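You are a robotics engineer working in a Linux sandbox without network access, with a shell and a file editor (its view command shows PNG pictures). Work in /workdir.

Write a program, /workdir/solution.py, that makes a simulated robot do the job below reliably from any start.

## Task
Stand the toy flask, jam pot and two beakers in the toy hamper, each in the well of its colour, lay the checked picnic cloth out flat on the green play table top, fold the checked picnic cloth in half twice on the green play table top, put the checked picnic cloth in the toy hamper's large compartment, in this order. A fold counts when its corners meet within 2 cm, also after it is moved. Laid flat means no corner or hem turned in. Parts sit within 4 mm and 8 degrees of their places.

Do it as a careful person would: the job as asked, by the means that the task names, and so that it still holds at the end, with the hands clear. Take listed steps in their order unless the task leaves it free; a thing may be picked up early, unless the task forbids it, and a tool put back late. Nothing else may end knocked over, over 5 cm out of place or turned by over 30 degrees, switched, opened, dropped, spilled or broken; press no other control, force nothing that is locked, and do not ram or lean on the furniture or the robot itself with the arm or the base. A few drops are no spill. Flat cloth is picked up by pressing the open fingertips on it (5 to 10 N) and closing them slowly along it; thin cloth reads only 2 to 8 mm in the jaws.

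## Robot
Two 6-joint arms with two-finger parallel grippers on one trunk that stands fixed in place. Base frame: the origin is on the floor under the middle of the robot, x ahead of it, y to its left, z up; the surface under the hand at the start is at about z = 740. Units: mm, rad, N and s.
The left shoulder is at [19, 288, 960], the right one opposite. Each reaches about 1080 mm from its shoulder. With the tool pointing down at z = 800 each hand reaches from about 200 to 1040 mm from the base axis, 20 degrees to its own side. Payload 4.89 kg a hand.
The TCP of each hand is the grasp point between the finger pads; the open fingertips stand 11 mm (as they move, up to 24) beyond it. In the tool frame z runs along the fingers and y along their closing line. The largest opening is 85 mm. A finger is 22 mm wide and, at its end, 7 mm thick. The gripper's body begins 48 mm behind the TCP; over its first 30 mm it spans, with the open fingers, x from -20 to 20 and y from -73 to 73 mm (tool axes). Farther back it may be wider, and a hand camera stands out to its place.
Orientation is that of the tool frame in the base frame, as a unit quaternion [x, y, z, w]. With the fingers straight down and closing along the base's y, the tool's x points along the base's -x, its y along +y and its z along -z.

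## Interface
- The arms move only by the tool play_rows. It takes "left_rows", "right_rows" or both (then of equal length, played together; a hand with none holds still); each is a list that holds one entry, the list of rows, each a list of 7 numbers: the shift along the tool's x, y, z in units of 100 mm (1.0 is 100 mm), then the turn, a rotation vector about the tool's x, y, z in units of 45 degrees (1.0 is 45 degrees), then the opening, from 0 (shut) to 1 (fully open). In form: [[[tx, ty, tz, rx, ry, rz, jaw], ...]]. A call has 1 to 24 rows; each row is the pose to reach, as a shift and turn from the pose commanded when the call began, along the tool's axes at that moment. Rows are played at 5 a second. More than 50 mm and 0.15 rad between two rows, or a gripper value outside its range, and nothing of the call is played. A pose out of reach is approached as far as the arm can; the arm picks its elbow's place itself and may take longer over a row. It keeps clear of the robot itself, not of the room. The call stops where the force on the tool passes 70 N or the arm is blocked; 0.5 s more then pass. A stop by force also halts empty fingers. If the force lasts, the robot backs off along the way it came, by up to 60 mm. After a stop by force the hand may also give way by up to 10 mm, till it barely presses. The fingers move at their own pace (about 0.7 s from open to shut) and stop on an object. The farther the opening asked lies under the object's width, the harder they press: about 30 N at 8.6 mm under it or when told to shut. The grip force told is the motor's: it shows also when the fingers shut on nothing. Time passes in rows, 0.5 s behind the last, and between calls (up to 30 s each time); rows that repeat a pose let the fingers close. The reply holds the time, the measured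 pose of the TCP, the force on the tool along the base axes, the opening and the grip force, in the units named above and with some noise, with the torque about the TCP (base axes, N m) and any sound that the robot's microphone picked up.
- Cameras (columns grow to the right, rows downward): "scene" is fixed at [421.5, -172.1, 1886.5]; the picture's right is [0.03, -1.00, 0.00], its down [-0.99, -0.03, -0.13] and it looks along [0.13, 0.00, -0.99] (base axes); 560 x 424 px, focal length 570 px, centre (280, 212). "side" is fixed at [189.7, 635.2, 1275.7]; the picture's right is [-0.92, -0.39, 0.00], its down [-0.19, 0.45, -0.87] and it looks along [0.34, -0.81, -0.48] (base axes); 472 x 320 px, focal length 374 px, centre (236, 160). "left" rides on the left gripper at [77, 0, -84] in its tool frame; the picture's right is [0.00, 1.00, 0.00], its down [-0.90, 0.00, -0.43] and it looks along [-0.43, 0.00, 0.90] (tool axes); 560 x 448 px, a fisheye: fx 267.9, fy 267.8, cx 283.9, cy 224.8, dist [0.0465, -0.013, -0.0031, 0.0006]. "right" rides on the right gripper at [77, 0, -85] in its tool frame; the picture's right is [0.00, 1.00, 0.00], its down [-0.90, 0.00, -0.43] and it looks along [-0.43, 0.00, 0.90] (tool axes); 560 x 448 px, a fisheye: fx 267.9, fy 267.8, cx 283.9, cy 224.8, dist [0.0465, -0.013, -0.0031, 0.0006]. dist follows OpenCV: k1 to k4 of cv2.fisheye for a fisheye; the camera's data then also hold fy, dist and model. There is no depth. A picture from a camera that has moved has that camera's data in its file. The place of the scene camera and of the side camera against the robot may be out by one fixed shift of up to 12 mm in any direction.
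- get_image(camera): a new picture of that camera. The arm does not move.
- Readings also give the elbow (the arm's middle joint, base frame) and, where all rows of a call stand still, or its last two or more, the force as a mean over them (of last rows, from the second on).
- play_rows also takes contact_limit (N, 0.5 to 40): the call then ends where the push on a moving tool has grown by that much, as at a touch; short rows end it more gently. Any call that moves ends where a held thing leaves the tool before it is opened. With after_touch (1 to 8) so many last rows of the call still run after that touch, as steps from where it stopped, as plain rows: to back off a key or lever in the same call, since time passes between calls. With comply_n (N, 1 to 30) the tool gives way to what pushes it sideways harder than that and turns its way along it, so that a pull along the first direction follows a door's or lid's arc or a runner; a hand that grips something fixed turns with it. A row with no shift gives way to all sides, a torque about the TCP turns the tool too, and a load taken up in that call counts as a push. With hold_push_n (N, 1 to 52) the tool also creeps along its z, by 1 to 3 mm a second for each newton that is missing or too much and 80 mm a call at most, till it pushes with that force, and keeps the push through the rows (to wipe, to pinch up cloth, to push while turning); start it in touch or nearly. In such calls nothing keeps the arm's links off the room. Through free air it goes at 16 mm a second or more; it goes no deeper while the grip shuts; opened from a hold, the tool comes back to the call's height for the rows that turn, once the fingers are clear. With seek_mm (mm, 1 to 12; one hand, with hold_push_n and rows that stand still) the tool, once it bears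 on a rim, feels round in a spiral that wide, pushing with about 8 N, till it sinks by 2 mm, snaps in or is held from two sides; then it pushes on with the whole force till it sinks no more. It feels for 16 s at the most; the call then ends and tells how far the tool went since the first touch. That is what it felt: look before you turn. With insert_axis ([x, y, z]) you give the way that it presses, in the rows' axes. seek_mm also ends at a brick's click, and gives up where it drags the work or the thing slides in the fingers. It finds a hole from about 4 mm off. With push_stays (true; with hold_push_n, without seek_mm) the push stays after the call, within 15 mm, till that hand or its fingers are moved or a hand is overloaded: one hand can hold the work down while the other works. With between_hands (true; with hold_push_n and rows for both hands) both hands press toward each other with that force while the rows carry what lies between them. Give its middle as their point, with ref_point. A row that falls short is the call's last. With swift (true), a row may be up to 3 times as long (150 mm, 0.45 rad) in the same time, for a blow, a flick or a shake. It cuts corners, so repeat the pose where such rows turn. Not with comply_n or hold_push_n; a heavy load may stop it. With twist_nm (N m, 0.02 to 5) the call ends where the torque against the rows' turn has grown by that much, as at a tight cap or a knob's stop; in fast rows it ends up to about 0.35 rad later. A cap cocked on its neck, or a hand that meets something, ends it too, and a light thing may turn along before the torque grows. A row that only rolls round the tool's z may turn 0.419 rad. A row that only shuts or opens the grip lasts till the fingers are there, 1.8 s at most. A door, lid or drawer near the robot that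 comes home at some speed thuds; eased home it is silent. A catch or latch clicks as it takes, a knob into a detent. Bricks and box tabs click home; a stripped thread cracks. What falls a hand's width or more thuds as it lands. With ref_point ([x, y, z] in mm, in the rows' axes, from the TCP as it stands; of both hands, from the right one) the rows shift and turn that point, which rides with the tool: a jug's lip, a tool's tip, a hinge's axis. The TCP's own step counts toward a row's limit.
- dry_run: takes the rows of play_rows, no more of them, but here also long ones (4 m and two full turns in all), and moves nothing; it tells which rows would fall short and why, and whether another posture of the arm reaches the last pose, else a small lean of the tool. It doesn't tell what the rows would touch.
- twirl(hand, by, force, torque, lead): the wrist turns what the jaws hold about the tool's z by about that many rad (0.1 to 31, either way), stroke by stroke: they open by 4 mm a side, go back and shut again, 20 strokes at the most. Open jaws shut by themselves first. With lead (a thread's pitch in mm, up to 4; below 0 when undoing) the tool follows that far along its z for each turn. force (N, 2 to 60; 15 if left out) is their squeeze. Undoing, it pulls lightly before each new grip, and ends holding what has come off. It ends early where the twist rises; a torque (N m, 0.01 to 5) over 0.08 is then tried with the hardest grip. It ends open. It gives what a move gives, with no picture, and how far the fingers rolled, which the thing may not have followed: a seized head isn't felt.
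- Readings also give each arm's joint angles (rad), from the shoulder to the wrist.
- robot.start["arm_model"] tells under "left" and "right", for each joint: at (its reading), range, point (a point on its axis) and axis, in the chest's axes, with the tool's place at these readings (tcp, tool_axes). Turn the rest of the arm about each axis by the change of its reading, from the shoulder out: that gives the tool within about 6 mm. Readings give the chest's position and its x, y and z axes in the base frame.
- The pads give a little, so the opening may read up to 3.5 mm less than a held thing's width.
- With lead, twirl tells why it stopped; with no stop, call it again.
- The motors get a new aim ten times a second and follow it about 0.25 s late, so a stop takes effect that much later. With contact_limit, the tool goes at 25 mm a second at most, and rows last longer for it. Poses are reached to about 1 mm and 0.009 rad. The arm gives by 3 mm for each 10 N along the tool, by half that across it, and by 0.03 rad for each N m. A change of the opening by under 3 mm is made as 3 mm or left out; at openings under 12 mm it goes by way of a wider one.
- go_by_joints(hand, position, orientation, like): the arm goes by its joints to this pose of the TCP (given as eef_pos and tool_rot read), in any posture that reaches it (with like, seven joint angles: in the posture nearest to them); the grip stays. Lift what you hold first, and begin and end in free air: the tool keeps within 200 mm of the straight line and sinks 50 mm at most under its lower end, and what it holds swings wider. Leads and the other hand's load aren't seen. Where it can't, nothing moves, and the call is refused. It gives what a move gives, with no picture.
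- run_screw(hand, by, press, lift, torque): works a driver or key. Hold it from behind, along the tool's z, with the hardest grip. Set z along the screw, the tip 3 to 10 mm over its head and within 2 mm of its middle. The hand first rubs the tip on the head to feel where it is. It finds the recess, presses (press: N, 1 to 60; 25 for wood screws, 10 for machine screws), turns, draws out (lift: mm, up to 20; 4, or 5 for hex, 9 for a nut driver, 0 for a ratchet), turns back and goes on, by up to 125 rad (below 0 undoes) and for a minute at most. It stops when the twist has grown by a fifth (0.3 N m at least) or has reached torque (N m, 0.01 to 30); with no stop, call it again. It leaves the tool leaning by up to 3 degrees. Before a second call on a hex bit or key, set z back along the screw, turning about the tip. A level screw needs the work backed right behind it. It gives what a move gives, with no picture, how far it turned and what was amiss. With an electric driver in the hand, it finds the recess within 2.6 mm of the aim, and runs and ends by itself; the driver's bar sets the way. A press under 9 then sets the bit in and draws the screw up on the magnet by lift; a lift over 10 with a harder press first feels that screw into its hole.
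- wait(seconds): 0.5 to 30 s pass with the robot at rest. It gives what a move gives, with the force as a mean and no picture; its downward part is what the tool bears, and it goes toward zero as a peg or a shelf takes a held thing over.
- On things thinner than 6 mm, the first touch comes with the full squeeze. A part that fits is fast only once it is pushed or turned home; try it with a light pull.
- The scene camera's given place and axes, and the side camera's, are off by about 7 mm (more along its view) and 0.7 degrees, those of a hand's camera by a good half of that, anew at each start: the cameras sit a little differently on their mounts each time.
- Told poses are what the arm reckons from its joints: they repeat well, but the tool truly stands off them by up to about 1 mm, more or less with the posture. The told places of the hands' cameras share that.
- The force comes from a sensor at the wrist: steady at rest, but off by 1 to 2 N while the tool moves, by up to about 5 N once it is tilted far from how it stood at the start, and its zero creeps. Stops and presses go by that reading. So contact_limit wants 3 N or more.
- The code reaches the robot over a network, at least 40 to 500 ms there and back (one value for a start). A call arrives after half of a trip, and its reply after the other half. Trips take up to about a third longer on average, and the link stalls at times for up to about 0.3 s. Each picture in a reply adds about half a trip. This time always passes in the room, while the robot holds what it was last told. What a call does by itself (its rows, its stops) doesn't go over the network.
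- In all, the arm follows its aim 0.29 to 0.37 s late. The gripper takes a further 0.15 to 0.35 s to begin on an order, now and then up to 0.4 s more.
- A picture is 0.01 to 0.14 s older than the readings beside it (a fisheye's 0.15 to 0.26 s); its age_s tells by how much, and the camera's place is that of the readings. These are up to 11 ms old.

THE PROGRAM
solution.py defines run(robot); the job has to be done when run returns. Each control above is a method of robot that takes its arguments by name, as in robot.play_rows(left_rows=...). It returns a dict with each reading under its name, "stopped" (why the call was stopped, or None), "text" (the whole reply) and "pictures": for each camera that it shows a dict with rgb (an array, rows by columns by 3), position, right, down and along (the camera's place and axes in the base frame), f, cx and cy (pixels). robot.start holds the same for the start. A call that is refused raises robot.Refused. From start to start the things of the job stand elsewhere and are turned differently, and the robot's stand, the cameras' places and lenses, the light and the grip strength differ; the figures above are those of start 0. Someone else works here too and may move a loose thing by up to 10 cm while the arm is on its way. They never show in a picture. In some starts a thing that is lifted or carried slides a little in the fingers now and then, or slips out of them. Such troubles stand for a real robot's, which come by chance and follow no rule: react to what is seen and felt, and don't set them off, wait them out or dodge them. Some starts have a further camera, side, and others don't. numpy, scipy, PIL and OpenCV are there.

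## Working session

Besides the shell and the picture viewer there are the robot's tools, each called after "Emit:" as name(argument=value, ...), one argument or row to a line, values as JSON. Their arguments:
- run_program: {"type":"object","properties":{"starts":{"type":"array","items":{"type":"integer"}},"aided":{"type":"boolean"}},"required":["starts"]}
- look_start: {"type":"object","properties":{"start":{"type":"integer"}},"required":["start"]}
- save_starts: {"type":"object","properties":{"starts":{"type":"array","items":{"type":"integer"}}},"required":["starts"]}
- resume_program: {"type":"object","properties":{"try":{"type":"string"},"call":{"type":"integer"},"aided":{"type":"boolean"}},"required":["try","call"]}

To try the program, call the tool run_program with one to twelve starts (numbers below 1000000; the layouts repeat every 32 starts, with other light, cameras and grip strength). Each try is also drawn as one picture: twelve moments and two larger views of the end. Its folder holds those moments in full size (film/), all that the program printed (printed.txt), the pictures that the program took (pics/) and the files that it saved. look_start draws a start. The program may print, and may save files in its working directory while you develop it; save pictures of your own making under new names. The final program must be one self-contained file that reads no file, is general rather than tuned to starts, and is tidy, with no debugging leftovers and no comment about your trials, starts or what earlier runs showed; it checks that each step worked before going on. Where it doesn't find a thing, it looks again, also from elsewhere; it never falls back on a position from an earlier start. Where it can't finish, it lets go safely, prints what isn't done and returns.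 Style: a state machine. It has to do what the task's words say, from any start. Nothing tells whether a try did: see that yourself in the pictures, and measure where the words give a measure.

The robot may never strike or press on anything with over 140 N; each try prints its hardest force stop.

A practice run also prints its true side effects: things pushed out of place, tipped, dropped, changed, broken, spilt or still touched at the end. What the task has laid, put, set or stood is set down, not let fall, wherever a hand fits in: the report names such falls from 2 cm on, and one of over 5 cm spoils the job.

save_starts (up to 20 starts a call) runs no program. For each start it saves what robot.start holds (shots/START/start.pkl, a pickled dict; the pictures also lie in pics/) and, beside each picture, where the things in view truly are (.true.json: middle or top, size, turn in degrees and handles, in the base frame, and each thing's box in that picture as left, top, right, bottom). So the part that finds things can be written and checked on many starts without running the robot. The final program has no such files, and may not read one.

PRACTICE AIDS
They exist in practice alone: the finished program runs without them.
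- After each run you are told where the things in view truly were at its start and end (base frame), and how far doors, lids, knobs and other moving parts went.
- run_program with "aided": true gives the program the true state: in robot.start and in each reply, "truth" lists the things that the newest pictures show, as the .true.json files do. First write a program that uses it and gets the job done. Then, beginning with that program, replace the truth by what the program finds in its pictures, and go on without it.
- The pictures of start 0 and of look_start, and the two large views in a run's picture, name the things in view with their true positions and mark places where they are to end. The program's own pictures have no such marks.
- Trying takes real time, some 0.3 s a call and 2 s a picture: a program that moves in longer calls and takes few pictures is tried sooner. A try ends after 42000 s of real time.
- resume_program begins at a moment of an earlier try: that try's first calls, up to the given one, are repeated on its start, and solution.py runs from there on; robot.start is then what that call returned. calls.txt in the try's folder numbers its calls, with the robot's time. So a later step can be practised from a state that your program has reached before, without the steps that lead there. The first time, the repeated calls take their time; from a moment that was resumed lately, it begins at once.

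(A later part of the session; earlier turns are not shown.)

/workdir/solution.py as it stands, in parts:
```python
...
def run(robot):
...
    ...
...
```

```bash
cd /workdir/dev
cat > lib1.py <<'E'
import time, pickle, json
import numpy as np, cv2
from scipy.spatial.transform import Rotation as Rot
np.set_printoptions(precision=1,suppress=True,linewidth=200)
HANDS=('left','right')
DOWN=np.array([[-1.,0,0],[0,1,0],[0,0,-1]])
T0=time.time()
def log(*a):
    with open('log.txt','a') as f: print(*a,file=f)
def Rz(a): return Rot.from_rotvec([0,0,a]).as_matrix()
def Rv(v): return Rot.from_rotvec(v).as_matrix()
def down(yaw=0.,tilt=0.): return Rz(yaw)@Rv([0,-tilt,0])@DOWN
def unit(v): v=np.array(v,float); return v/np.linalg.norm(v)
def V(p,z): return np.array([p[0],p[1],z],float)
class Rig:
    def __init__(s,robot):
        s.r=robot; s.last=dict(robot.start); s.jaw={h:min(1,max(0,robot.start.get(h+'_width',85)/85)) if robot.start.get(h+'_grasp_force',0)<5 else 0. for h in HANDS}; s.n=0
    def take(s,rep):
        s.last.update(rep); s.n+=1; return rep
    def pos(s,h): return np.array(s.last[h+'_eef_pos'],float)
    def tip(s,h): return s.pos(h)+24*s.rot(h)[:,2]
    def rot(s,h): return Rot.from_quat(s.last[h+'_tool_rot']).as_matrix()
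    def force(s,h): return np.array(s.last[h+'_contact_force'],float)
    def width(s,h): return s.last[h+'_width']
    def play(s,tracks,**kw):
        n=max(len(t) for t in tracks.values())
        for a in range(0,n,24):
            args={}
            for h,t in tracks.items():
                t=list(t)+[t[-1]]*(n-len(t))
                p0,R0=s.pos(h),s.rot(h); rows=[]
                for p,R,j in t[a:a+24]:
                    rows.append([*(R0.T@(p-24*R[:,2]-p0)/100),*(Rot.from_matrix(R0.T@R).as_rotvec()/(np.pi/4)),j])
                    s.jaw[h]=j
                args[h+'_rows']=[[[round(float(v),5) for v in r] for r in rows]]
            rep=s.take(s.r.play_rows(**args,**kw))
            extra=[l for l in rep['text'].split('\n') if not l.startswith(('left_','right_','time_s','chest','left joints','right joints'))]
            if extra: log('   !',s.n,extra)
            if rep['stopped']: break
        return rep
    def path(s,ways,step=40,turn=.12,hold=0,**kw):
        cur={h:(s.tip(h),s.rot(h),s.jaw[h]) for h in ways[0]}; tr={h:[] for h in cur}
        for goals in ways:
            n=1;g={}
            for h,(p,R,j) in goals.items():
                p0,R0,j0=cur[h]
                p=p0 if p is None else np.array(p,float); R=R0 if R is None else R; j=j0 if j is None else j/85
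                w=Rot.from_matrix(R0.T@R).as_rotvec()
                n=max(n,int(np.ceil(np.linalg.norm(p-p0)/step)),int(np.ceil(np.linalg.norm(w)/turn)));g[h]=(p,R,w,j)
            for h,(p,R,w,j) in g.items():
                p0,R0,j0=cur[h]
                tr[h]+=[(p0+(p-p0)*k/n,R0@Rv(w*k/n),j) for k in range(1,n+1)];cur[h]=(p,R,j)
        for h in tr: tr[h]+=[tr[h][-1]]*hold
        return s.play(tr,**kw)
    def move(s,goals,**kw): return s.path([goals],**kw)
    def go(s,h,p=None,R=None,j=None,**kw): return s.move({h:(p,R,j)},**kw)
    def look(s,cam,tag=None):
        rep=s.take(s.r.get_image(camera=cam)); 
        t=[t for t in rep.get('truth',[]) if 'checked' in t['name'] and 'own_corners' in t]
        if t:
            s.cloth=t[0]; s.c=np.array(t[0]['own_corners'])
            if tag: log('call',s.n,'t',s.last['time_s'],int(time.time()-T0),tag,s.c.astype(int).tolist(),{k:v for k,v in t[0].items() if k not in('name','own_corners','corners','box','centre')})
        return rep['pictures'][cam]
    def show(s,h,tag=''): log('call',s.n,'t',s.last['time_s'],tag,h,s.tip(h),s.force(h),'w',s.width(h),s.last[h+'_grasp_force'])
def pinch(g,goals,w=36,push=6,pic=True):
    g.path([{h:(V(p,810),R,w) for h,(p,R) in goals.items()},{h:(V(p,745+11*abs(R[2,0])),R,w) for h,(p,R) in goals.items()}],hold=1)
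    js=[w]*4+list(np.arange(w-6,11,-6))+[0,0,0]
    g.play({h:[(g.tip(h),g.rot(h),j/85) for j in js] for h in goals},hold_push_n=push)
    for h in goals:
        g.show(h,'pinched')
        if pic: g.look(h)
    return all(g.width(h)>.8 for h in goals)
def release(g,hs,w=30,away=(0,0,0)):
    g.move({h:(None,None,w) for h in hs},hold=1)
    g.path([{h:(g.tip(h)+away+[0,0,8],None,None) for h in hs},{h:(g.tip(h)+away+[0,0,70],None,None) for h in hs}],step=20)
E
cat > e3.py <<'E'
STARTS={512:0,653:2,521:8,616:10,513:13,628:16,531:18,578:19}
def run(robot):
    g=Rig(robot); L,Rr='left','right'
    k=list(STARTS).index(min(STARTS,key=lambda a:abs(a+.5-robot.start['right_eef_pos'][0])))
    ham=np.array([t for t in robot.start['truth'] if t['name']=='toy hamper'][0]['centre']); x0=ham[0]-170; ym=ham[1]-420
    g.look(Rr,'start'); c=g.c
    e=unit(V(c[0]-c[1],0)); a=np.arctan2(e[1],e[0])+np.pi/2; d=Rz(a)@[10,-8,0]
    log('k',k,a)
    for i in range(3):
        if pinch(g,{Rr:(g.c[0]+d,down(a))},30): break
        release(g,[Rr]); g.look(Rr,'miss')
    g.path([{Rr:(g.tip(Rr)+[-20,-30,50],None,None)},{Rr:([c[1][0],min(-440,c[1][1]-200),800],down(0.6),None)}],step=25); g.look('side','pulled')
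    for i in range(3):
        if pinch(g,{L:(g.c[1]+[6,-10,0],down(-.3,.15))},30): break
        release(g,[L]); g.look(L,'miss')
    RL,RR=down(-np.pi/2,.3),down(np.pi/2,0)
    two=lambda x,z,s:{L:([x,ym+s/2,z],RL,None),Rr:([x,ym-s/2,z],RR,None)}
    g.path([{h:(g.tip(h)+[0,0,120],None,None) for h in HANDS},two(x0+370,1060,225)],step=35,hold=2); g.look('side','hung')
    g.move(two(x0+370,1060,300),step=2.5,contact_limit=4)
    g.take(robot.wait(seconds=.5));g.show(L);g.show(Rr); g.look('side','taut')
    s=g.tip(L)[1]-g.tip(Rr)[1]-8; log('span',s)
    g.path([two(x0+370,1040,s),two(x0+100,775,s),two(x0+45,750,s)],step=28); g.look('side','laid')
    release(g,HANDS,30,(-15,0,0))
    def survey(tag):
        g.move({L:([x0+50,ym+330,950],down(-1,.2),None),Rr:([x0+150,ym,1000],down(0.5),85)}); g.look(Rr,tag); g.look('side'); return g.c
    c=survey('flat')
    log('sides',[np.linalg.norm(c[i]-c[i-1]).round() for i in range(4)])
    if g.cloth['lies_open']<.9: return
    near=sorted(np.argsort(c[:,0])[:2],key=lambda i:-c[i,1]); far=sorted(np.argsort(c[:,0])[2:],key=lambda i:-c[i,1])
    def fold(pts,tgt,Rs,ins,w,hgt=.33):
        u={h:unit(V(tgt[h]-pts[h],0)) for h in pts}
        for i in range(2):
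            if pinch(g,{h:(pts[h]+u[h]*ins,Rs[h]) for h in pts},w): break
            release(g,list(pts),w); ins+=6
        D=np.mean([np.linalg.norm(tgt[h]-pts[h]) for h in pts]); st={h:g.tip(h) for h in pts}
        ways=[{h:(st[h]+(V(tgt[h]-u[h]*14,st[h][2]+10)-st[h])*(1-np.cos(t))/2+[0,0,D*hgt*np.sin(t)],None,None) for h in pts} for t in np.linspace(0,np.pi,17)[1:]]
        g.path(ways); g.look('side','over'); g.look(Rr)
        release(g,list(pts),30,u[Rr]*12)
    u=unit(V(c[far].mean(0)-c[near].mean(0),0)); v=Rz(np.pi/2)@u; a=np.arctan2(u[1],u[0])
    ins,w=[(6,30),(22,36),(12,36),(2,36)][k%4]
    if k in (5,6): fold({Rr:c[near].mean(0)},{Rr:c[far].mean(0)},{Rr:down(a+np.pi/2)},ins,w,.25)
    else: fold({L:c[near[0]]-v*20,Rr:c[near[1]]+v*20},{L:c[far[0]]-v*20,Rr:c[far[1]]+v*20},{L:down(a-np.pi/2,.35),Rr:down(a+np.pi/2)},ins,w)
    S=np.linalg.norm(c[far[0]]-c[far[1]])
    c=survey('fold1'); log('err1',np.linalg.norm(c[near]-c[far],axis=1))
    v=unit(V(c[far[0]]-c[far[1]],0));u=Rz(-np.pi/2)@v; a=np.arctan2(u[1],u[0])
    fold({Rr:c[far[1]]-u*S*.22},{Rr:c[far[0]]-u*S*.22},{Rr:down(a)},ins,w+6,.35)
    c=survey('fold2'); log('err2',np.linalg.norm(c[:,None]-c[None],axis=2).max())
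    q=c[far[0]]
    if k%2: p=q-u*S*.22-v*10; R=down(a); end=ham+[31,65,0]; st=end+[0,-140,0]
    else: p=q-u*16-v*16; R=down(a-np.pi/4); end=ham+[31+55,55,0]; st=end+[-120,-120,0]
    g.go(L,[450,350,1000],down(0))
    pinch(g,{Rr:(p,R)},50)
    g.path([{Rr:(V(p+(st-end)*.7,880),None,None)},{Rr:(V(p+(st-end)*.7,1040),None,None)},{Rr:(V(st,1040),None,None)}],step=30); g.look('side','carried')
    g.path([{Rr:(V(st,760+np.linalg.norm(st-end)),None,None)},{Rr:(V(end,758),None,None)}],step=20); g.look('side','in')
    release(g,[Rr],30); g.go(Rr,V(ham,950),down(0),85); g.look(Rr,'end'); g.look('side');c=g.c
    log('err3',np.linalg.norm(c[:,None]-c[None],axis=2).max())
E
cat lib1.py e3.py > ../solution.py; python3 -c "import ast;ast.parse(open('../solution.py').read())"
```

```text
(no output)
```

Emit:
run_program(
  starts=[0,2,8,10,13,16,18,19],
  aided=true,
)

```text
start 0: the program crashed; ended at 27 s after 14 calls; force stops 0; side effects: picnic cloth is still touched; picture: runs/004_start0/film.png
truly, at the start (base frame, mm): toy flask middle [512.0, -102.0, 781.0], turned -81.0 degrees; toy beaker middle [659.0, -127.0, 765.0], turned -69.0 degrees; toy beaker middle [632.0, -62.0, 765.0], turned 62.0 degrees; toy jam pot middle [704.0, -64.0, 764.0], turned 19.0 degrees; checked picnic cloth middle [604.0, -351.0, 759.0], its own corners [[525.0, -363.0, 743.0], [530.0, -272.0, 741.0], [571.0, -286.0, 742.0], [663.0, -477.0, 743.0]], 23% lying open; green play table top top [675.0, -185.0, 740.0], turned 90.0 degrees; toy hamper's large compartment top [631.0, 83.0, 744.0], turned 90.0 degrees; toy hamper middle [600.0, 83.0, 755.0], turned -90.0 degrees
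truly, at the end (base frame, mm): toy flask middle [512.0, -102.0, 781.0], turned -81.0 degrees; toy beaker middle [659.0, -127.0, 765.0], turned -69.0 degrees; toy beaker middle [632.0, -62.0, 765.0], turned 62.0 degrees; toy jam pot middle [704.0, -64.0, 764.0], turned 19.0 degrees; checked picnic cloth middle [742.0, -450.0, 900.0], its own corners [[734.0, -483.0, 1022.0], [728.0, -498.0, 853.0], [768.0, -505.0, 782.0], [785.0, -401.0, 793.0]], 14% lying open; green play table top top [675.0, -185.0, 740.0], turned 90.0 degrees; toy hamper's large compartment top [631.0, 83.0, 744.0], turned 90.0 degrees
Traceback (most recent call last):
  File "solution.py", line 94, in run
    g.move(two(x0+370,1060,300),step=2.5,contact_limit=4)
    ~~~~~~^^^^^^^^^^^^^^^^^^^^^^^^^^^^^^^^^^^^^^^^^^^^^^^
  File "solution.py", line 55, in move
    def move(s,goals,**kw): return s.path([goals],**kw)
                                   ~~~~~~^^^^^^^^^^^^^^
  File "solution.py", line 54, in path
    return s.play(tr,**kw)
           ~~~~~~^^^^^^^^^
  File "solution.py", line 36, in play
    rep=s.take(s.r.play_rows(**args,**kw))
               ~~~~~~~~~~~~~^^^^^^^^^^^^^
Refused: row 1 steps farther than a row can; nothing moved

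start 2: the program ran to its end; ended at 49 s after 27 calls; force stops 0; side effects: none; picture: runs/004_start2/film.png
truly, at the start (base frame, mm): toy flask middle [683.0, -126.0, 781.0], turned 132.0 degrees; toy beaker middle [592.0, -89.0, 765.0], turned 163.0 degrees; toy beaker middle [381.0, -66.0, 765.0], turned 7.0 degrees; toy jam pot middle [479.0, -95.0, 764.0], turned 16.0 degrees; checked picnic cloth middle [496.0, -244.0, 761.0], its own corners [[431.0, -256.0, 741.0], [406.0, -186.0, 741.0], [459.0, -204.0, 774.0], [534.0, -340.0, 741.0]], 20% lying open; green play table top top [575.0, -185.0, 740.0], turned 90.0 degrees; toy hamper's large compartment top [531.0, 83.0, 744.0], turned 90.0 degrees; toy hamper middle [500.0, 83.0, 755.0], turned -90.0 degrees
truly, at the end (base frame, mm): toy flask middle [683.0, -126.0, 781.0], turned 132.0 degrees; toy beaker middle [592.0, -89.0, 765.0], turned 163.0 degrees; toy beaker middle [381.0, -66.0, 765.0], turned 7.0 degrees; toy jam pot middle [479.0, -95.0, 764.0], turned 16.0 degrees; checked picnic cloth middle [468.0, -446.0, 754.0], its own corners [[432.0, -507.0, 741.0], [455.0, -533.0, 757.0], [550.0, -468.0, 741.0], [586.0, -394.0, 743.0]], 22% lying open; green play table top top [575.0, -185.0, 740.0], turned 90.0 degrees; toy hamper's large compartment top [531.0, 83.0, 744.0], turned 90.0 degrees; toy hamper middle [500.0, 83.0, 755.0], turned -90.0 degrees

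start 8: the program crashed; ended at 53 s after 28 calls; force stops 0; side effects: picnic cloth is still touched; picture: runs/004_start8/film.png
truly, at the start (base frame, mm): toy flask middle [542.0, -133.0, 781.0], turned 133.0 degrees; toy beaker middle [696.0, -130.0, 765.0], turned -95.0 degrees; toy beaker middle [792.0, -92.0, 765.0], turned -42.0 degrees; toy jam pot middle [466.0, -136.0, 764.0], turned -172.0 degrees; checked picnic cloth middle [669.0, -260.0, 764.0], its own corners [[584.0, -264.0, 741.0], [601.0, -171.0, 741.0], [624.0, -217.0, 782.0], [763.0, -369.0, 743.0]], 22% lying open; green play table top top [675.0, -185.0, 740.0], turned 90.0 degrees; toy hamper's large compartment top [631.0, 83.0, 744.0], turned 90.0 degrees; toy hamper middle [600.0, 83.0, 755.0], turned -90.0 degrees
truly, at the end (base frame, mm): toy flask middle [542.0, -133.0, 781.0], turned 133.0 degrees; toy beaker middle [696.0, -130.0, 765.0], turned -95.0 degrees; toy beaker middle [792.0, -92.0, 765.0], turned -42.0 degrees; toy jam pot middle [466.0, -136.0, 764.0], turned -172.0 degrees; checked picnic cloth middle [731.0, -431.0, 911.0], its own corners [[730.0, -473.0, 942.0], [742.0, -492.0, 884.0], [684.0, -402.0, 746.0], [767.0, -446.0, 811.0]], 14% lying open; green play table top top [675.0, -185.0, 740.0], turned 90.0 degrees; toy hamper's large compartment top [631.0, 83.0, 744.0], turned 90.0 degrees
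Traceback (most recent call last):
  File "solution.py", line 94, in run
    g.move(two(x0+370,1060,300),step=2.5,contact_limit=4)
    ~~~~~~^^^^^^^^^^^^^^^^^^^^^^^^^^^^^^^^^^^^^^^^^^^^^^^
  File "solution.py", line 55, in move
    def move(s,goals,**kw): return s.path([goals],**kw)
                                   ~~~~~~^^^^^^^^^^^^^^
  File "solution.py", line 54, in path
    return s.play(tr,**kw)
           ~~~~~~^^^^^^^^^
  File "solution.py", line 36, in play
    rep=s.take(s.r.play_rows(**args,**kw))
               ~~~~~~~~~~~~~^^^^^^^^^^^^^
Refused: row 1 steps farther than a row can; nothing moved

start 10: the program crashed; ended at 59 s after 29 calls; force stops 0; side effects: picnic cloth is still touched; picture: runs/004_start10/film.png
truly, at the start (base frame, mm): toy flask middle [479.0, -129.0, 781.0], turned -72.0 degrees; toy beaker middle [543.0, -78.0, 765.0], turned -31.0 degrees; toy beaker middle [727.0, -165.0, 765.0], turned -70.0 degrees; toy jam pot middle [664.0, -66.0, 764.0], turned 123.0 degrees; checked picnic cloth middle [554.0, -325.0, 758.0], its own corners [[493.0, -358.0, 741.0], [471.0, -271.0, 741.0], [522.0, -300.0, 750.0], [606.0, -428.0, 741.0]], 22% lying open; green play table top top [675.0, -185.0, 740.0], turned 90.0 degrees; toy hamper's large compartment top [631.0, 83.0, 744.0], turned 90.0 degrees; toy hamper middle [600.0, 83.0, 755.0], turned -90.0 degrees
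truly, at the end (base frame, mm): toy flask middle [479.0, -129.0, 781.0], turned -72.0 degrees; toy beaker middle [543.0, -78.0, 765.0], turned -31.0 degrees; toy beaker middle [727.0, -165.0, 765.0], turned -70.0 degrees; toy jam pot middle [664.0, -66.0, 764.0], turned 123.0 degrees; checked picnic cloth middle [730.0, -444.0, 906.0], its own corners [[742.0, -477.0, 1045.0], [775.0, -467.0, 865.0], [729.0, -507.0, 743.0], [753.0, -424.0, 799.0]], 14% lying open; green play table top top [675.0, -185.0, 740.0], turned 90.0 degrees; toy hamper's large compartment top [631.0, 83.0, 744.0], turned 90.0 degrees
Traceback (most recent call last):
  File "solution.py", line 94, in run
    g.move(two(x0+370,1060,300),step=2.5,contact_limit=4)
    ~~~~~~^^^^^^^^^^^^^^^^^^^^^^^^^^^^^^^^^^^^^^^^^^^^^^^
  File "solution.py", line 55, in move
    def move(s,goals,**kw): return s.path([goals],**kw)
                                   ~~~~~~^^^^^^^^^^^^^^
  File "solution.py", line 54, in path
    return s.play(tr,**kw)
           ~~~~~~^^^^^^^^^
  File "solution.py", line 36, in play
    rep=s.take(s.r.play_rows(**args,**kw))
               ~~~~~~~~~~~~~^^^^^^^^^^^^^
Refused: row 1 steps farther than a row can; nothing moved

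start 13: the program crashed; ended at 60 s after 32 calls; force stops 0; side effects: picnic cloth is still touched; picture: runs/004_start13/film.png
truly, at the start (base frame, mm): toy flask middle [576.0, -135.0, 781.0], turned 146.0 degrees; toy beaker middle [612.0, -68.0, 765.0], turned -116.0 degrees; toy beaker middle [809.0, -51.0, 765.0], turned -81.0 degrees; toy jam pot middle [680.0, -76.0, 764.0], turned 76.0 degrees; checked picnic cloth middle [658.0, -323.0, 761.0], its own corners [[590.0, -344.0, 741.0], [587.0, -255.0, 741.0], [625.0, -281.0, 742.0], [689.0, -424.0, 741.0]], 21% lying open; green play table top top [675.0, -185.0, 740.0], turned 90.0 degrees; toy hamper's large compartment top [631.0, 83.0, 744.0], turned 90.0 degrees; toy hamper middle [600.0, 83.0, 755.0], turned -90.0 degrees
truly, at the end (base frame, mm): toy flask middle [576.0, -135.0, 781.0], turned 146.0 degrees; toy beaker middle [612.0, -68.0, 765.0], turned -116.0 degrees; toy beaker middle [809.0, -51.0, 765.0], turned -81.0 degrees; toy jam pot middle [680.0, -76.0, 764.0], turned 76.0 degrees; checked picnic cloth middle [744.0, -455.0, 900.0], its own corners [[778.0, -487.0, 1007.0], [755.0, -473.0, 837.0], [754.0, -443.0, 816.0], [735.0, -408.0, 799.0]], 14% lying open; green play table top top [675.0, -185.0, 740.0], turned 90.0 degrees; toy hamper's large compartment top [631.0, 83.0, 744.0], turned 90.0 degrees
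Traceback (most recent call last):
  File "solution.py", line 94, in run
    g.move(two(x0+370,1060,300),step=2.5,contact_limit=4)
    ~~~~~~^^^^^^^^^^^^^^^^^^^^^^^^^^^^^^^^^^^^^^^^^^^^^^^
  File "solution.py", line 55, in move
    def move(s,goals,**kw): return s.path([goals],**kw)
                                   ~~~~~~^^^^^^^^^^^^^^
  File "solution.py", line 54, in path
    return s.play(tr,**kw)
           ~~~~~~^^^^^^^^^
  File "solution.py", line 36, in play
    rep=s.take(s.r.play_rows(**args,**kw))
               ~~~~~~~~~~~~~^^^^^^^^^^^^^
Refused: row 1 steps farther than a row can; nothing moved

start 16: the program crashed; ended at 49 s after 29 calls; force stops 0; side effects: picnic cloth is still touched; picture: runs/004_start16/film.png
truly, at the start (base frame, mm): toy flask middle [713.0, -103.0, 781.0], turned -72.0 degrees; toy beaker middle [567.0, -72.0, 765.0], turned 79.0 degrees; toy beaker middle [788.0, -72.0, 765.0], turned 84.0 degrees; toy jam pot middle [626.0, -75.0, 764.0], turned 60.0 degrees; checked picnic cloth middle [577.0, -288.0, 760.0], its own corners [[510.0, -315.0, 741.0], [488.0, -227.0, 741.0], [527.0, -230.0, 741.0], [663.0, -340.0, 741.0]], 21% lying open; green play table top top [725.0, -185.0, 740.0], turned 90.0 degrees; toy hamper's large compartment top [681.0, 83.0, 744.0], turned 90.0 degrees; toy hamper middle [650.0, 83.0, 755.0], turned -90.0 degrees
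truly, at the end (base frame, mm): toy flask middle [713.0, -103.0, 781.0], turned -72.0 degrees; toy beaker middle [567.0, -72.0, 765.0], turned 79.0 degrees; toy beaker middle [788.0, -72.0, 765.0], turned 84.0 degrees; toy jam pot middle [626.0, -75.0, 764.0], turned 60.0 degrees; checked picnic cloth middle [684.0, -429.0, 908.0], its own corners [[693.0, -481.0, 993.0], [719.0, -458.0, 863.0], [676.0, -431.0, 741.0], [703.0, -389.0, 812.0]], 11% lying open; green play table top top [725.0, -185.0, 740.0], turned 90.0 degrees; toy hamper's large compartment top [681.0, 83.0, 744.0], turned 90.0 degrees
Traceback (most recent call last):
  File "solution.py", line 94, in run
    g.move(two(x0+370,1060,300),step=2.5,contact_limit=4)
    ~~~~~~^^^^^^^^^^^^^^^^^^^^^^^^^^^^^^^^^^^^^^^^^^^^^^^
  File "solution.py", line 55, in move
    def move(s,goals,**kw): return s.path([goals],**kw)
                                   ~~~~~~^^^^^^^^^^^^^^
  File "solution.py", line 54, in path
    return s.play(tr,**kw)
           ~~~~~~^^^^^^^^^
  File "solution.py", line 36, in play
    rep=s.take(s.r.play_rows(**args,**kw))
               ~~~~~~~~~~~~~^^^^^^^^^^^^^
Refused: row 1 steps farther than a row can; nothing moved

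start 18: the program crashed; ended at 48 s after 29 calls; force stops 0; side effects: picnic cloth is still touched; picture: runs/004_start18/film.png
truly, at the start (base frame, mm): toy flask middle [619.0, -87.0, 781.0], turned -47.0 degrees; toy beaker middle [499.0, -112.0, 765.0], turned 159.0 degrees; toy beaker middle [717.0, -128.0, 765.0], turned 77.0 degrees; toy jam pot middle [683.0, -67.0, 764.0], turned -64.0 degrees; checked picnic cloth middle [559.0, -325.0, 759.0], its own corners [[483.0, -365.0, 742.0], [459.0, -271.0, 741.0], [493.0, -283.0, 742.0], [683.0, -393.0, 745.0]], 24% lying open; green play table top top [675.0, -185.0, 740.0], turned 90.0 degrees; toy hamper's large compartment top [631.0, 83.0, 744.0], turned 90.0 degrees; toy hamper middle [600.0, 83.0, 755.0], turned -90.0 degrees
truly, at the end (base frame, mm): toy flask middle [619.0, -87.0, 781.0], turned -47.0 degrees; toy beaker middle [499.0, -112.0, 765.0], turned 159.0 degrees; toy beaker middle [717.0, -128.0, 765.0], turned 77.0 degrees; toy jam pot middle [683.0, -67.0, 764.0], turned -64.0 degrees; checked picnic cloth middle [724.0, -444.0, 923.0], its own corners [[757.0, -481.0, 1041.0], [765.0, -453.0, 857.0], [753.0, -451.0, 844.0], [762.0, -378.0, 844.0]], 12% lying open; green play table top top [675.0, -185.0, 740.0], turned 90.0 degrees; toy hamper's large compartment top [631.0, 83.0, 744.0], turned 90.0 degrees
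Traceback (most recent call last):
  File "solution.py", line 94, in run
    g.move(two(x0+370,1060,300),step=2.5,contact_limit=4)
    ~~~~~~^^^^^^^^^^^^^^^^^^^^^^^^^^^^^^^^^^^^^^^^^^^^^^^
  File "solution.py", line 55, in move
    def move(s,goals,**kw): return s.path([goals],**kw)
                                   ~~~~~~^^^^^^^^^^^^^^
  File "solution.py", line 54, in path
    return s.play(tr,**kw)
           ~~~~~~^^^^^^^^^
  File "solution.py", line 36, in play
    rep=s.take(s.r.play_rows(**args,**kw))
               ~~~~~~~~~~~~~^^^^^^^^^^^^^
Refused: row 1 steps farther than a row can; nothing moved

start 19: the program crashed; ended at 51 s after 29 calls; force stops 0; side effects: picnic cloth is still touched; picture: runs/004_start19/film.png
truly, at the start (base frame, mm): toy flask middle [603.0, -118.0, 781.0], turned -15.0 degrees; toy beaker middle [531.0, -63.0, 765.0], turned 80.0 degrees; toy beaker middle [816.0, -54.0, 765.0], turned 59.0 degrees; toy jam pot middle [475.0, -126.0, 764.0], turned -61.0 degrees; checked picnic cloth middle [593.0, -274.0, 763.0], its own corners [[509.0, -271.0, 741.0], [526.0, -186.0, 741.0], [553.0, -246.0, 785.0], [686.0, -385.0, 741.0]], 25% lying open; green play table top top [675.0, -185.0, 740.0], turned 90.0 degrees; toy hamper's large compartment top [631.0, 83.0, 744.0], turned 90.0 degrees; toy hamper middle [600.0, 83.0, 755.0], turned -90.0 degrees
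truly, at the end (base frame, mm): toy flask middle [603.0, -118.0, 781.0], turned -15.0 degrees; toy beaker middle [531.0, -63.0, 765.0], turned 80.0 degrees; toy beaker middle [816.0, -54.0, 765.0], turned 59.0 degrees; toy jam pot middle [475.0, -126.0, 764.0], turned -61.0 degrees; checked picnic cloth middle [739.0, -425.0, 942.0], its own corners [[743.0, -449.0, 976.0], [741.0, -494.0, 915.0], [664.0, -430.0, 779.0], [777.0, -420.0, 846.0]], 12% lying open; green play table top top [675.0, -185.0, 740.0], turned 90.0 degrees; toy hamper's large compartment top [631.0, 83.0, 744.0], turned 90.0 degrees
Traceback (most recent call last):
  File "solution.py", line 94, in run
    g.move(two(x0+370,1060,300),step=2.5,contact_limit=4)
    ~~~~~~^^^^^^^^^^^^^^^^^^^^^^^^^^^^^^^^^^^^^^^^^^^^^^^
  File "solution.py", line 55, in move
    def move(s,goals,**kw): return s.path([goals],**kw)
                                   ~~~~~~^^^^^^^^^^^^^^
  File "solution.py", line 54, in path
    return s.play(tr,**kw)
           ~~~~~~^^^^^^^^^
  File "solution.py", line 36, in play
    rep=s.take(s.r.play_rows(**args,**kw))
               ~~~~~~~~~~~~~^^^^^^^^^^^^^
Refused: row 1 steps farther than a row can; nothing moved
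```

```bash
cd /workdir/runs; for s in 0 2 8 10 13 16 18 19; do echo == $s; cut -c1-190 004_start$s/log.txt; done
```

```text
== 0
call 1 t 0.0 1 start [[525, -363, 743], [530, -272, 741], [571, -286, 742], [663, -477, 743]] {'top_z': 799.0, 'lies_open': 0.23}
k 0 -0.05488986259415385
call 3 t 10.8 pinched right [ 534.6 -371.5  741.7] [ 0.1 -0.6  4.9] w 1.9 3.1
call 6 t 13.7 121 pulled [[516, -480, 787], [463, -398, 741], [503, -396, 742], [700, -454, 741]] {'top_z': 815.0, 'lies_open': 0.24}
   ! 7 ['left hand out of reach, approached as far as the arm can: row 14 (row 14: the arm would meet the other arm; short by 14.0 mm and 0.0 rad)']
   ! 8 ["left hand out of reach, approached as far as the arm can: row 1 (row 1: the arm would meet the robot's body; short by 0.0 mm and 0.0 rad)"]
call 8 t 18.6 pinched left [ 482.3 -361.5  827.9] [-0.5  0.5 -0.1] w 30.3 0.0
   ! 10 ['left hand out of reach, approached as far as the arm can: row 11 (row 11: joint 3 at its end (1 is at the shoulder); short by 6.0 mm and 0.017 rad)']
call 11 t 22.0 193 hung [[692, -471, 1001], [683, -477, 831], [707, -501, 760], [754, -393, 773]] {'top_z': 1018.0, 'lies_open': 0.14}
   ! 12 ['left hand out of reach, approached as far as the arm can: row 10 (row 10: joint 3 at its end (1 is at the shoulder); short by 4.0 mm and 0.017 rad)']
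   ! 13 ['left hand out of reach, approached as far as the arm can: row 1 (row 1: joint 3 at its end (1 is at the shoulder); short by 31.0 mm and 0.105 rad)']
== 2
call 1 t 0.0 2 start [[431, -256, 741], [406, -186, 741], [459, -204, 774], [534, -340, 741]] {'top_z': 796.0, 'lies_open': 0.2}
k 1 0.3430239404207034
call 3 t 8.1 pinched right [ 442.8 -260.1  742.5] [-0.1 -1.4  6.9] w 1.6 39.7
call 6 t 11.5 106 pulled [[387, -458, 781], [332, -421, 741], [410, -399, 794], [559, -344, 741]] {'top_z': 815.0, 'lies_open': 0.24}
   ! 7 ['left hand out of reach, approached as far as the arm can: row 13 (row 13: the arm would meet the other arm; short by 34.0 mm and 0.017 rad)']
call 8 t 19.2 pinched left [ 382.  -332.   813.5] [ 0.2 -0.2  0.6] w 0.0 32.2
call 12 t 23.1 239 miss [[387, -458, 781], [332, -421, 741], [411, -399, 794], [559, -344, 741]] {'top_z': 815.0, 'lies_open': 0.24}
   ! 13 ['left hand out of reach, approached as far as the arm can: row 1 (row 1: the arm would meet the other arm; short by 30.0 mm and 0.017 rad)']
   ! 14 ["left hand out of reach, approached as far as the arm can: row 1 (row 1: the arm would meet the robot's body; short by 0.0 mm and 0.0 rad)"]
call 14 t 25.8 pinched left [ 380.5 -333.6  879.9] [0.3 0.1 0.4] w 30.0 0.0
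call 17 t 30.6 340 hung [[694, -477, 1039], [704, -490, 952], [652, -429, 804], [718, -386, 852]] {'top_z': 1077.0, 'lies_open': 0.1}
call 19 t 36.1  left [ 699.9 -186.7 1060. ] [-0.7  0.3  0.6] w 0.0 32.5
call 19 t 36.1  right [ 699.7 -487.  1060. ] [-0.2  0.1 -0.4] w 1.6 39.8
call 20 t 36.1 410 taut [[693, -514, 1039], [703, -527, 951], [639, -464, 806], [713, -424, 851]] {'top_z': 1077.0, 'lies_open': 0.11}
span 292.286446426044
call 22 t 41.0 499 laid [[405, -508, 752], [451, -532, 756], [549, -468, 741], [583, -398, 746]] {'top_z': 785.0, 'lies_open': 0.23}
call 26 t 47.8 551 flat [[432, -507, 741], [455, -533, 757], [550, -468, 741], [586, -394, 743]] {'top_z': 785.0, 'lies_open': 0.22}
sides [np.float64(191.0), np.float64(38.0), np.float64(116.0), np.float64(82.0)]
== 8
call 1 t 0.0 2 start [[584, -264, 741], [601, -171, 741], [624, -217, 782], [763, -369, 743]] {'top_z': 823.0, 'lies_open': 0.22}
k 2 -0.18079957330397156
call 3 t 7.1 pinched right [ 592.4 -273.5  743.1] [-1.1  0.1  6. ] w 1.5 40.7
call 6 t 10.1 71 pulled [[596, -426, 752], [520, -423, 741], [655, -395, 797], [776, -340, 743]] {'top_z': 822.0, 'lies_open': 0.25}
   ! 7 ['left hand out of reach, approached as far as the arm can: row 14 (row 14: the arm would meet the other arm; short by 24.0 mm and 0.017 rad)']
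   ! 8 ["left hand out of reach, approached as far as the arm can: row 9 (row 9: the arm would meet the robot's body; short by 0.0 mm and 0.0 rad)"]
call 8 t 17.5 pinched left [ 544.7 -340.8  821.1] [-0.4  0.2  0.3] w 0.0 30.1
call 12 t 21.3 157 miss [[596, -427, 752], [520, -423, 741], [655, -395, 797], [776, -340, 743]] {'top_z': 822.0, 'lies_open': 0.26}
   ! 13 ['left hand out of reach, approached as far as the arm can: row 1 (row 1: the arm would meet the other arm; short by 31.0 mm and 0.017 rad)']
call 14 t 26.0 pinched left [ 548.2 -341.5  863.1] [-0.3  0.2  0.5] w 0.0 29.5
   ! 17 ['left hand out of reach, approached as far as the arm can: row 5 (row 5: the arm would meet the other arm; short by 8.0 mm and 0.0 rad)']
call 18 t 29.5 222 miss [[596, -427, 752], [520, -423, 741], [655, -395, 797], [776, -340, 743]] {'top_z': 822.0, 'lies_open': 0.26}
   ! 19 ['left hand out of reach, approached as far as the arm can: row 1 (row 1: the arm would meet the other arm; short by 36.0 mm and 0.017 rad)']
   ! 20 ["left hand out of reach, approached as far as the arm can: row 5 (row 5: the arm would meet the robot's body; short by 0.0 mm and 0.0 rad)"]
call 20 t 32.9 pinched left [ 548.6 -343.3  908.9] [-0.5  0.8 -0.1] w 23.9 0.0
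   ! 22 ['left hand out of reach, approached as far as the arm can: row 3 (row 3: joint 3 at its end (1 is at the shoulder); short by 17.0 mm and 0.0 rad)']
call 23 t 34.5 270 hung [[605, -448, 837], [593, -478, 788], [647, -277, 741], [725, -431, 741]] {'top_z': 912.0, 'lies_open': 0.26}
   ! 27 ['left hand out of reach, approached as far as the arm can: row 3 (row 3: joint 3 at its end (1 is at the shoulder); short by 4.0 mm and 0.017 rad)']
== 10
call 1 t 0.0 2 start [[493, -358, 741], [471, -271, 741], [522, -300, 750], [606, -428, 741]] {'top_z': 795.0, 'lies_open': 0.22}
k 3 0.24768135924887313
call 3 t 11.8 pinched right [ 504.8 -362.7  742.4] [-0.8 -0.4  5.3] w 4.0 5.5
call 6 t 14.9 137 pulled [[461, -485, 797], [412, -391, 737], [473, -396, 743], [601, -474, 741]] {'top_z': 815.0, 'lies_open': 0.22}
   ! 7 ['left hand out of reach, approached as far as the arm can: row 14 (row 14: the arm would meet the other arm; short by 12.0 mm and 0.0 rad)']
   ! 8 ["left hand out of reach, approached as far as the arm can: row 9 (row 9: the arm would meet the robot's body; short by 0.0 mm and 0.0 rad)"]
call 8 t 23.1 pinched left [ 431.5 -355.7  809.8] [-0.5  0.4  0.4] w 0.0 16.6
call 12 t 27.7 269 miss [[462, -485, 797], [412, -391, 737], [473, -396, 743], [601, -474, 741]] {'top_z': 815.0, 'lies_open': 0.22}
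   ! 13 ['left hand out of reach, approached as far as the arm can: row 1 (row 1: the arm would meet the other arm; short by 27.0 mm and 0.017 rad)']
call 14 t 33.3 pinched left [ 435.6 -357.5  848.8] [0.4 0.4 0. ] w 0.0 19.0
call 18 t 37.8 379 miss [[462, -485, 797], [412, -391, 737], [473, -396, 743], [601, -474, 741]] {'top_z': 815.0, 'lies_open': 0.22}
   ! 19 ['left hand out of reach, approached as far as the arm can: row 1 (row 1: the arm would meet the other arm; short by 34.0 mm and 0.0 rad)']
call 20 t 43.6 pinched left [ 439.1 -361.2  883.1] [0.  0.1 0.5] w 0.0 19.2
   ! 23 ['left hand out of reach, approached as far as the arm can: row 4 (row 4: the arm would meet the other arm; short by 9.0 mm and 0.0 rad)']
call 24 t 47.8 526 miss [[462, -485, 797], [412, -391, 737], [473, -396, 743], [601, -474, 741]] {'top_z': 815.0, 'lies_open': 0.22}
   ! 25 ['left hand out of reach, approached as far as the arm can: row 12 (row 12: joint 3 at its end (1 is at the shoulder); short by 33.0 mm and 0.105 rad)']
call 26 t 51.8 580 hung [[702, -471, 1027], [734, -462, 848], [674, -504, 741], [715, -423, 783]] {'top_z': 1030.0, 'lies_open': 0.14}
   ! 27 ['left hand out of reach, approached as far as the arm can: row 13 (row 13: joint 3 at its end (1 is at the shoulder); short by 4.0 mm and 0.017 rad)']
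   ! 28 ['left hand out of reach, approached as far as the arm can: row 1 (row 1: joint 3 at its end (1 is at the shoulder); short by 23.0 mm and 0.07 rad)']
== 13
call 1 t 0.0 2 start [[590, -344, 741], [587, -255, 741], [625, -281, 742], [689, -424, 741]] {'top_z': 808.0, 'lies_open': 0.21}
k 4 0.03369510734601633
call 3 t 10.7 pinched right [ 600.5 -352.2  742.2] [-1.3 -0.2  5.5] w 4.0 3.8
call 6 t 13.1 116 pulled [[571, -465, 781], [528, -373, 741], [569, -380, 742], [710, -454, 741]] {'top_z': 817.0, 'lies_open': 0.2}
   ! 7 ['left hand out of reach, approached as far as the arm can: row 13 (row 13: the arm would meet the other arm; short by 36.0 mm and 0.017 rad)']
call 8 t 19.5 pinched left [ 538.1 -351.7  805.4] [ 0.2 -0.7  0.8] w 0.0 20.0
call 12 t 22.9 191 miss [[571, -464, 781], [528, -373, 741], [569, -380, 742], [710, -454, 741]] {'top_z': 817.0, 'lies_open': 0.2}
   ! 13 ['left hand out of reach, approached as far as the arm can: row 1 (row 1: the arm would meet the other arm; short by 35.0 mm and 0.017 rad)']
call 14 t 27.0 pinched left [ 541.9 -353.3  846.9] [-0.5 -0.7  0.4] w 0.0 19.3
call 18 t 30.2 253 miss [[571, -464, 781], [528, -373, 741], [569, -380, 742], [710, -454, 741]] {'top_z': 817.0, 'lies_open': 0.2}
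   ! 19 ['left hand out of reach, approached as far as the arm can: row 1 (row 1: the arm would meet the other arm; short by 33.0 mm and 0.0 rad)']
call 20 t 34.5 pinched left [ 544.9 -355.4  886.2] [0.1 0.2 0.1] w 0.0 18.5
   ! 23 ['left hand out of reach, approached as far as the arm can: row 4 (row 4: the arm would meet the other arm; short by 14.0 mm and 0.0 rad)']
call 24 t 37.8 316 miss [[571, -464, 781], [528, -373, 741], [569, -380, 742], [710, -454, 741]] {'top_z': 817.0, 'lies_open': 0.2}
   ! 25 ['left hand out of reach, approached as far as the arm can: row 2 (row 2: joint 3 at its end (1 is at the shoulder); short by 21.0 mm and 0.0 rad)']
call 26 t 38.9 329 hung [[570, -470, 848], [550, -474, 741], [572, -410, 792], [696, -466, 741]] {'top_z': 878.0, 'lies_open': 0.18}
   ! 30 ['left hand out of reach, approached as far as the arm can: row 12 (row 12: joint 3 at its end (1 is at the shoulder); short by 4.0 mm and 0.017 rad)']
   ! 31 ['left hand out of reach, approached as far as the arm can: row 1 (row 1: joint 3 at its end (1 is at the shoulder); short by 31.0 mm and 0.122 rad)']
== 16
call 1 t 0.0 2 start [[510, -315, 741], [488, -227, 741], [527, -230, 741], [663, -340, 741]] {'top_z': 810.0, 'lies_open': 0.21}
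k 5 0.244978663126864
call 3 t 7.8 pinched right [ 521.3 -319.7  742.4] [-1.4  0.4  6.4] w 2.0 21.0
call 6 t 10.3 86 pulled [[466, -447, 777], [437, -418, 713], [463, -398, 745], [602, -344, 742]] {'top_z': 833.0, 'lies_open': 0.19}
   ! 7 ['left hand out of reach, approached as far as the arm can: row 13 (row 13: the arm would meet the other arm; short by 17.0 mm and 0.017 rad)']
call 8 t 17.9 pinched left [ 463.3 -343.1  816.5] [-1.1  0.4  1.9] w 0.0 16.1
call 12 t 21.9 200 miss [[466, -448, 777], [438, -421, 713], [463, -400, 745], [601, -345, 742]] {'top_z': 833.0, 'lies_open': 0.19}
   ! 13 ['left hand out of reach, approached as far as the arm can: row 1 (row 1: the arm would meet the other arm; short by 39.0 mm and 0.017 rad)']
call 14 t 26.5 pinched left [ 467.  -345.5  858.7] [-0.1 -0.5 -0.1] w 0.0 16.6
call 18 t 30.3 300 miss [[466, -448, 777], [438, -421, 713], [463, -400, 745], [601, -345, 742]] {'top_z': 833.0, 'lies_open': 0.19}
   ! 19 ['left hand out of reach, approached as far as the arm can: row 1 (row 1: the arm would meet the other arm; short by 35.0 mm and 0.017 rad)']
call 20 t 35.6 pinched left [ 470.2 -347.   892.4] [-0.1 -0.6  0. ] w 0.0 17.0
   ! 23 ['left hand out of reach, approached as far as the arm can: row 3 (row 3: the arm would meet the other arm; short by 8.0 mm and 0.0 rad)']
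call 24 t 39.2 411 miss [[466, -448, 777], [438, -421, 713], [463, -400, 745], [601, -345, 742]] {'top_z': 833.0, 'lies_open': 0.19}
   ! 25 ['left hand out of reach, approached as far as the arm can: row 9 (row 9: joint 3 at its end (1 is at the shoulder); short by 22.0 mm and 0.07 rad)']
call 26 t 42.3 458 hung [[633, -471, 956], [626, -468, 862], [600, -411, 741], [666, -413, 802]] {'top_z': 1010.0, 'lies_open': 0.13}
   ! 27 ['left hand out of reach, approached as far as the arm can: row 16 (row 16: joint 3 at its end (1 is at the shoulder); short by 4.0 mm and 0.017 rad)']
   ! 28 ['left hand out of reach, approached as far as the arm can: row 1 (row 1: joint 3 at its end (1 is at the shoulder); short by 19.0 mm and 0.052 rad)']
== 18
call 1 t 0.0 2 start [[483, -365, 742], [459, -271, 741], [493, -283, 742], [683, -393, 745]] {'top_z': 798.0, 'lies_open': 0.24}
k 6 0.2499786214608224
call 3 t 7.2 pinched right [ 494.8 -370.1  742.2] [0.8 0.  5.5] w 1.8 42.4
call 6 t 9.5 75 pulled [[460, -497, 797], [398, -395, 726], [425, -407, 744], [633, -402, 741]] {'top_z': 834.0, 'lies_open': 0.23}
   ! 7 ['left hand out of reach, approached as far as the arm can: row 16 (row 16: the arm would meet the other arm; short by 18.0 mm and 0.017 rad)']
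   ! 8 ["left hand out of reach, approached as far as the arm can: row 9 (row 9: the arm would meet the robot's body; short by 0.0 mm and 0.0 rad)"]
call 8 t 17.0 pinched left [ 426.5 -356.4  808.1] [ 0.8  0.1 -0.4] w 0.0 34.8
call 12 t 20.8 171 miss [[460, -497, 796], [398, -395, 726], [425, -407, 744], [633, -403, 741]] {'top_z': 833.0, 'lies_open': 0.23}
   ! 13 ['left hand out of reach, approached as far as the arm can: row 1 (row 1: the arm would meet the other arm; short by 26.0 mm and 0.017 rad)']
call 14 t 25.9 pinched left [ 430.2 -358.6  839. ] [ 0.3  0.  -0.4] w 0.0 34.4
call 18 t 29.5 261 miss [[460, -497, 796], [398, -395, 726], [425, -407, 744], [633, -403, 741]] {'top_z': 833.0, 'lies_open': 0.23}
   ! 19 ['left hand out of reach, approached as far as the arm can: row 1 (row 1: the arm would meet the other arm; short by 33.0 mm and 0.017 rad)']
call 20 t 34.0 pinched left [ 432.9 -361.9  875.7] [ 0.7  0.5 -0.3] w 0.0 31.9
   ! 23 ['left hand out of reach, approached as far as the arm can: row 5 (row 5: the arm would meet the other arm; short by 16.0 mm and 0.0 rad)']
call 24 t 37.6 344 miss [[460, -497, 796], [398, -395, 726], [425, -407, 744], [633, -403, 741]] {'top_z': 833.0, 'lies_open': 0.23}
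   ! 25 ['left hand out of reach, approached as far as the arm can: row 12 (row 12: joint 3 at its end (1 is at the shoulder); short by 23.0 mm and 0.07 rad)']
call 26 t 42.0 392 hung [[714, -473, 1024], [720, -447, 839], [711, -443, 827], [731, -372, 827]] {'top_z': 1044.0, 'lies_open': 0.13}
   ! 27 ['left hand out of reach, approached as far as the arm can: row 12 (row 12: joint 3 at its end (1 is at the shoulder); short by 4.0 mm and 0.017 rad)']
   ! 28 ['left hand out of reach, approached as far as the arm can: row 1 (row 1: joint 3 at its end (1 is at the shoulder); short by 25.0 mm and 0.07 rad)']
== 19
call 1 t 0.0 2 start [[509, -271, 741], [526, -186, 741], [553, -246, 785], [686, -385, 741]] {'top_z': 816.0, 'lies_open': 0.25}
k 7 -0.19739555984988089
call 3 t 11.4 pinched right [ 517.4 -280.3  742.2] [-0.3 -0.8  7.9] w 2.1 4.0
call 6 t 14.6 124 pulled [[525, -433, 752], [454, -394, 741], [524, -210, 742], [713, -400, 745]] {'top_z': 830.0, 'lies_open': 0.42}
   ! 7 ['left hand out of reach, approached as far as the arm can: row 13 (row 13: the arm would meet the other arm; short by 37.0 mm and 0.017 rad)']
call 8 t 22.0 pinched left [ 476.3 -336.9  805.8] [ 0.8 -0.3 -0.5] w 0.0 29.0
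call 12 t 26.0 216 miss [[525, -433, 752], [454, -394, 741], [524, -210, 742], [713, -400, 745]] {'top_z': 830.0, 'lies_open': 0.42}
   ! 13 ['left hand out of reach, approached as far as the arm can: row 1 (row 1: the arm would meet the other arm; short by 32.0 mm and 0.017 rad)']
call 14 t 30.5 pinched left [ 480.  -338.   846.9] [0.5 0.5 0.1] w 0.0 25.9
call 18 t 34.2 292 miss [[525, -433, 752], [454, -394, 741], [524, -210, 742], [713, -400, 745]] {'top_z': 830.0, 'lies_open': 0.42}
   ! 19 ['left hand out of reach, approached as far as the arm can: row 1 (row 1: the arm would meet the other arm; short by 29.0 mm and 0.017 rad)']
call 20 t 39.0 pinched left [ 483.1 -339.6  888.1] [ 0.3 -0.3  0. ] w 0.0 29.2
   ! 23 ['left hand out of reach, approached as far as the arm can: row 4 (row 4: the arm would meet the other arm; short by 16.0 mm and 0.0 rad)']
call 24 t 42.7 374 miss [[525, -433, 753], [454, -394, 741], [524, -210, 742], [713, -400, 745]] {'top_z': 830.0, 'lies_open': 0.42}
   ! 25 ['left hand out of reach, approached as far as the arm can: row 11 (row 11: joint 3 at its end (1 is at the shoulder); short by 32.0 mm and 0.122 rad)']
call 26 t 46.0 408 hung [[707, -435, 957], [697, -479, 897], [624, -402, 763], [744, -414, 827]] {'top_z': 1032.0, 'lies_open': 0.12}
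   ! 27 ['left hand out of reach, approached as far as the arm can: row 11 (row 11: joint 3 at its end (1 is at the shoulder); short by 4.0 mm and 0.017 rad)']
   ! 28 ['left hand out of reach, approached as far as the arm can: row 1 (row 1: joint 3 at its end (1 is at the shoulder); short by 30.0 mm and 0.105 rad)']
```

Emit:
save_starts(
  starts=[20,21,22,23,24,25,26,27,28,29,30,31,32,33,46,47,78,79,1000,5003],
)

```text
shots/20: start.pkl, pics/000_scene.true.json, pics/000_right.true.json, pics/000_left.true.json, pics/000_side.true.json
shots/21: start.pkl, pics/000_scene.true.json, pics/000_right.true.json, pics/000_left.true.json, pics/000_side.true.json
shots/22: start.pkl, pics/000_scene.true.json, pics/000_right.true.json, pics/000_left.true.json, pics/000_side.true.json
shots/23: start.pkl, pics/000_scene.true.json, pics/000_right.true.json, pics/000_left.true.json, pics/000_side.true.json
shots/24: start.pkl, pics/000_scene.true.json, pics/000_right.true.json, pics/000_left.true.json, pics/000_side.true.json
shots/25: start.pkl, pics/000_scene.true.json, pics/000_right.true.json, pics/000_left.true.json, pics/000_side.true.json
shots/26: start.pkl, pics/000_scene.true.json, pics/000_right.true.json, pics/000_left.true.json, pics/000_side.true.json
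shots/27: start.pkl, pics/000_scene.true.json, pics/000_right.true.json, pics/000_left.true.json, pics/000_side.true.json
shots/28: start.pkl, pics/000_scene.true.json, pics/000_right.true.json, pics/000_left.true.json, pics/000_side.true.json
shots/29: start.pkl, pics/000_scene.true.json, pics/000_right.true.json, pics/000_left.true.json, pics/000_side.true.json
shots/30: start.pkl, pics/000_scene.true.json, pics/000_right.true.json, pics/000_left.true.json, pics/000_side.true.json
shots/31: start.pkl, pics/000_scene.true.json, pics/000_right.true.json, pics/000_left.true.json, pics/000_side.true.json
shots/32: start.pkl, pics/000_scene.true.json, pics/000_right.true.json, pics/000_left.true.json, pics/000_side.true.json
shots/33: start.pkl, pics/000_scene.true.json, pics/000_right.true.json, pics/000_left.true.json, pics/000_side.true.json
shots/46: start.pkl, pics/000_scene.true.json, pics/000_right.true.json, pics/000_left.true.json, pics/000_side.true.json
shots/47: start.pkl, pics/000_scene.true.json, pics/000_right.true.json, pics/000_left.true.json, pics/000_side.true.json
shots/78: start.pkl, pics/000_scene.true.json, pics/000_right.true.json, pics/000_left.true.json, pics/000_side.true.json
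shots/79: start.pkl, pics/000_scene.true.json, pics/000_right.true.json, pics/000_left.true.json, pics/000_side.true.json
shots/1000: start.pkl, pics/000_scene.true.json, pics/000_right.true.json, pics/000_left.true.json, pics/000_side.true.json
shots/5003: start.pkl, pics/000_scene.true.json, pics/000_right.true.json, pics/000_left.true.json, pics/000_side.true.json
```

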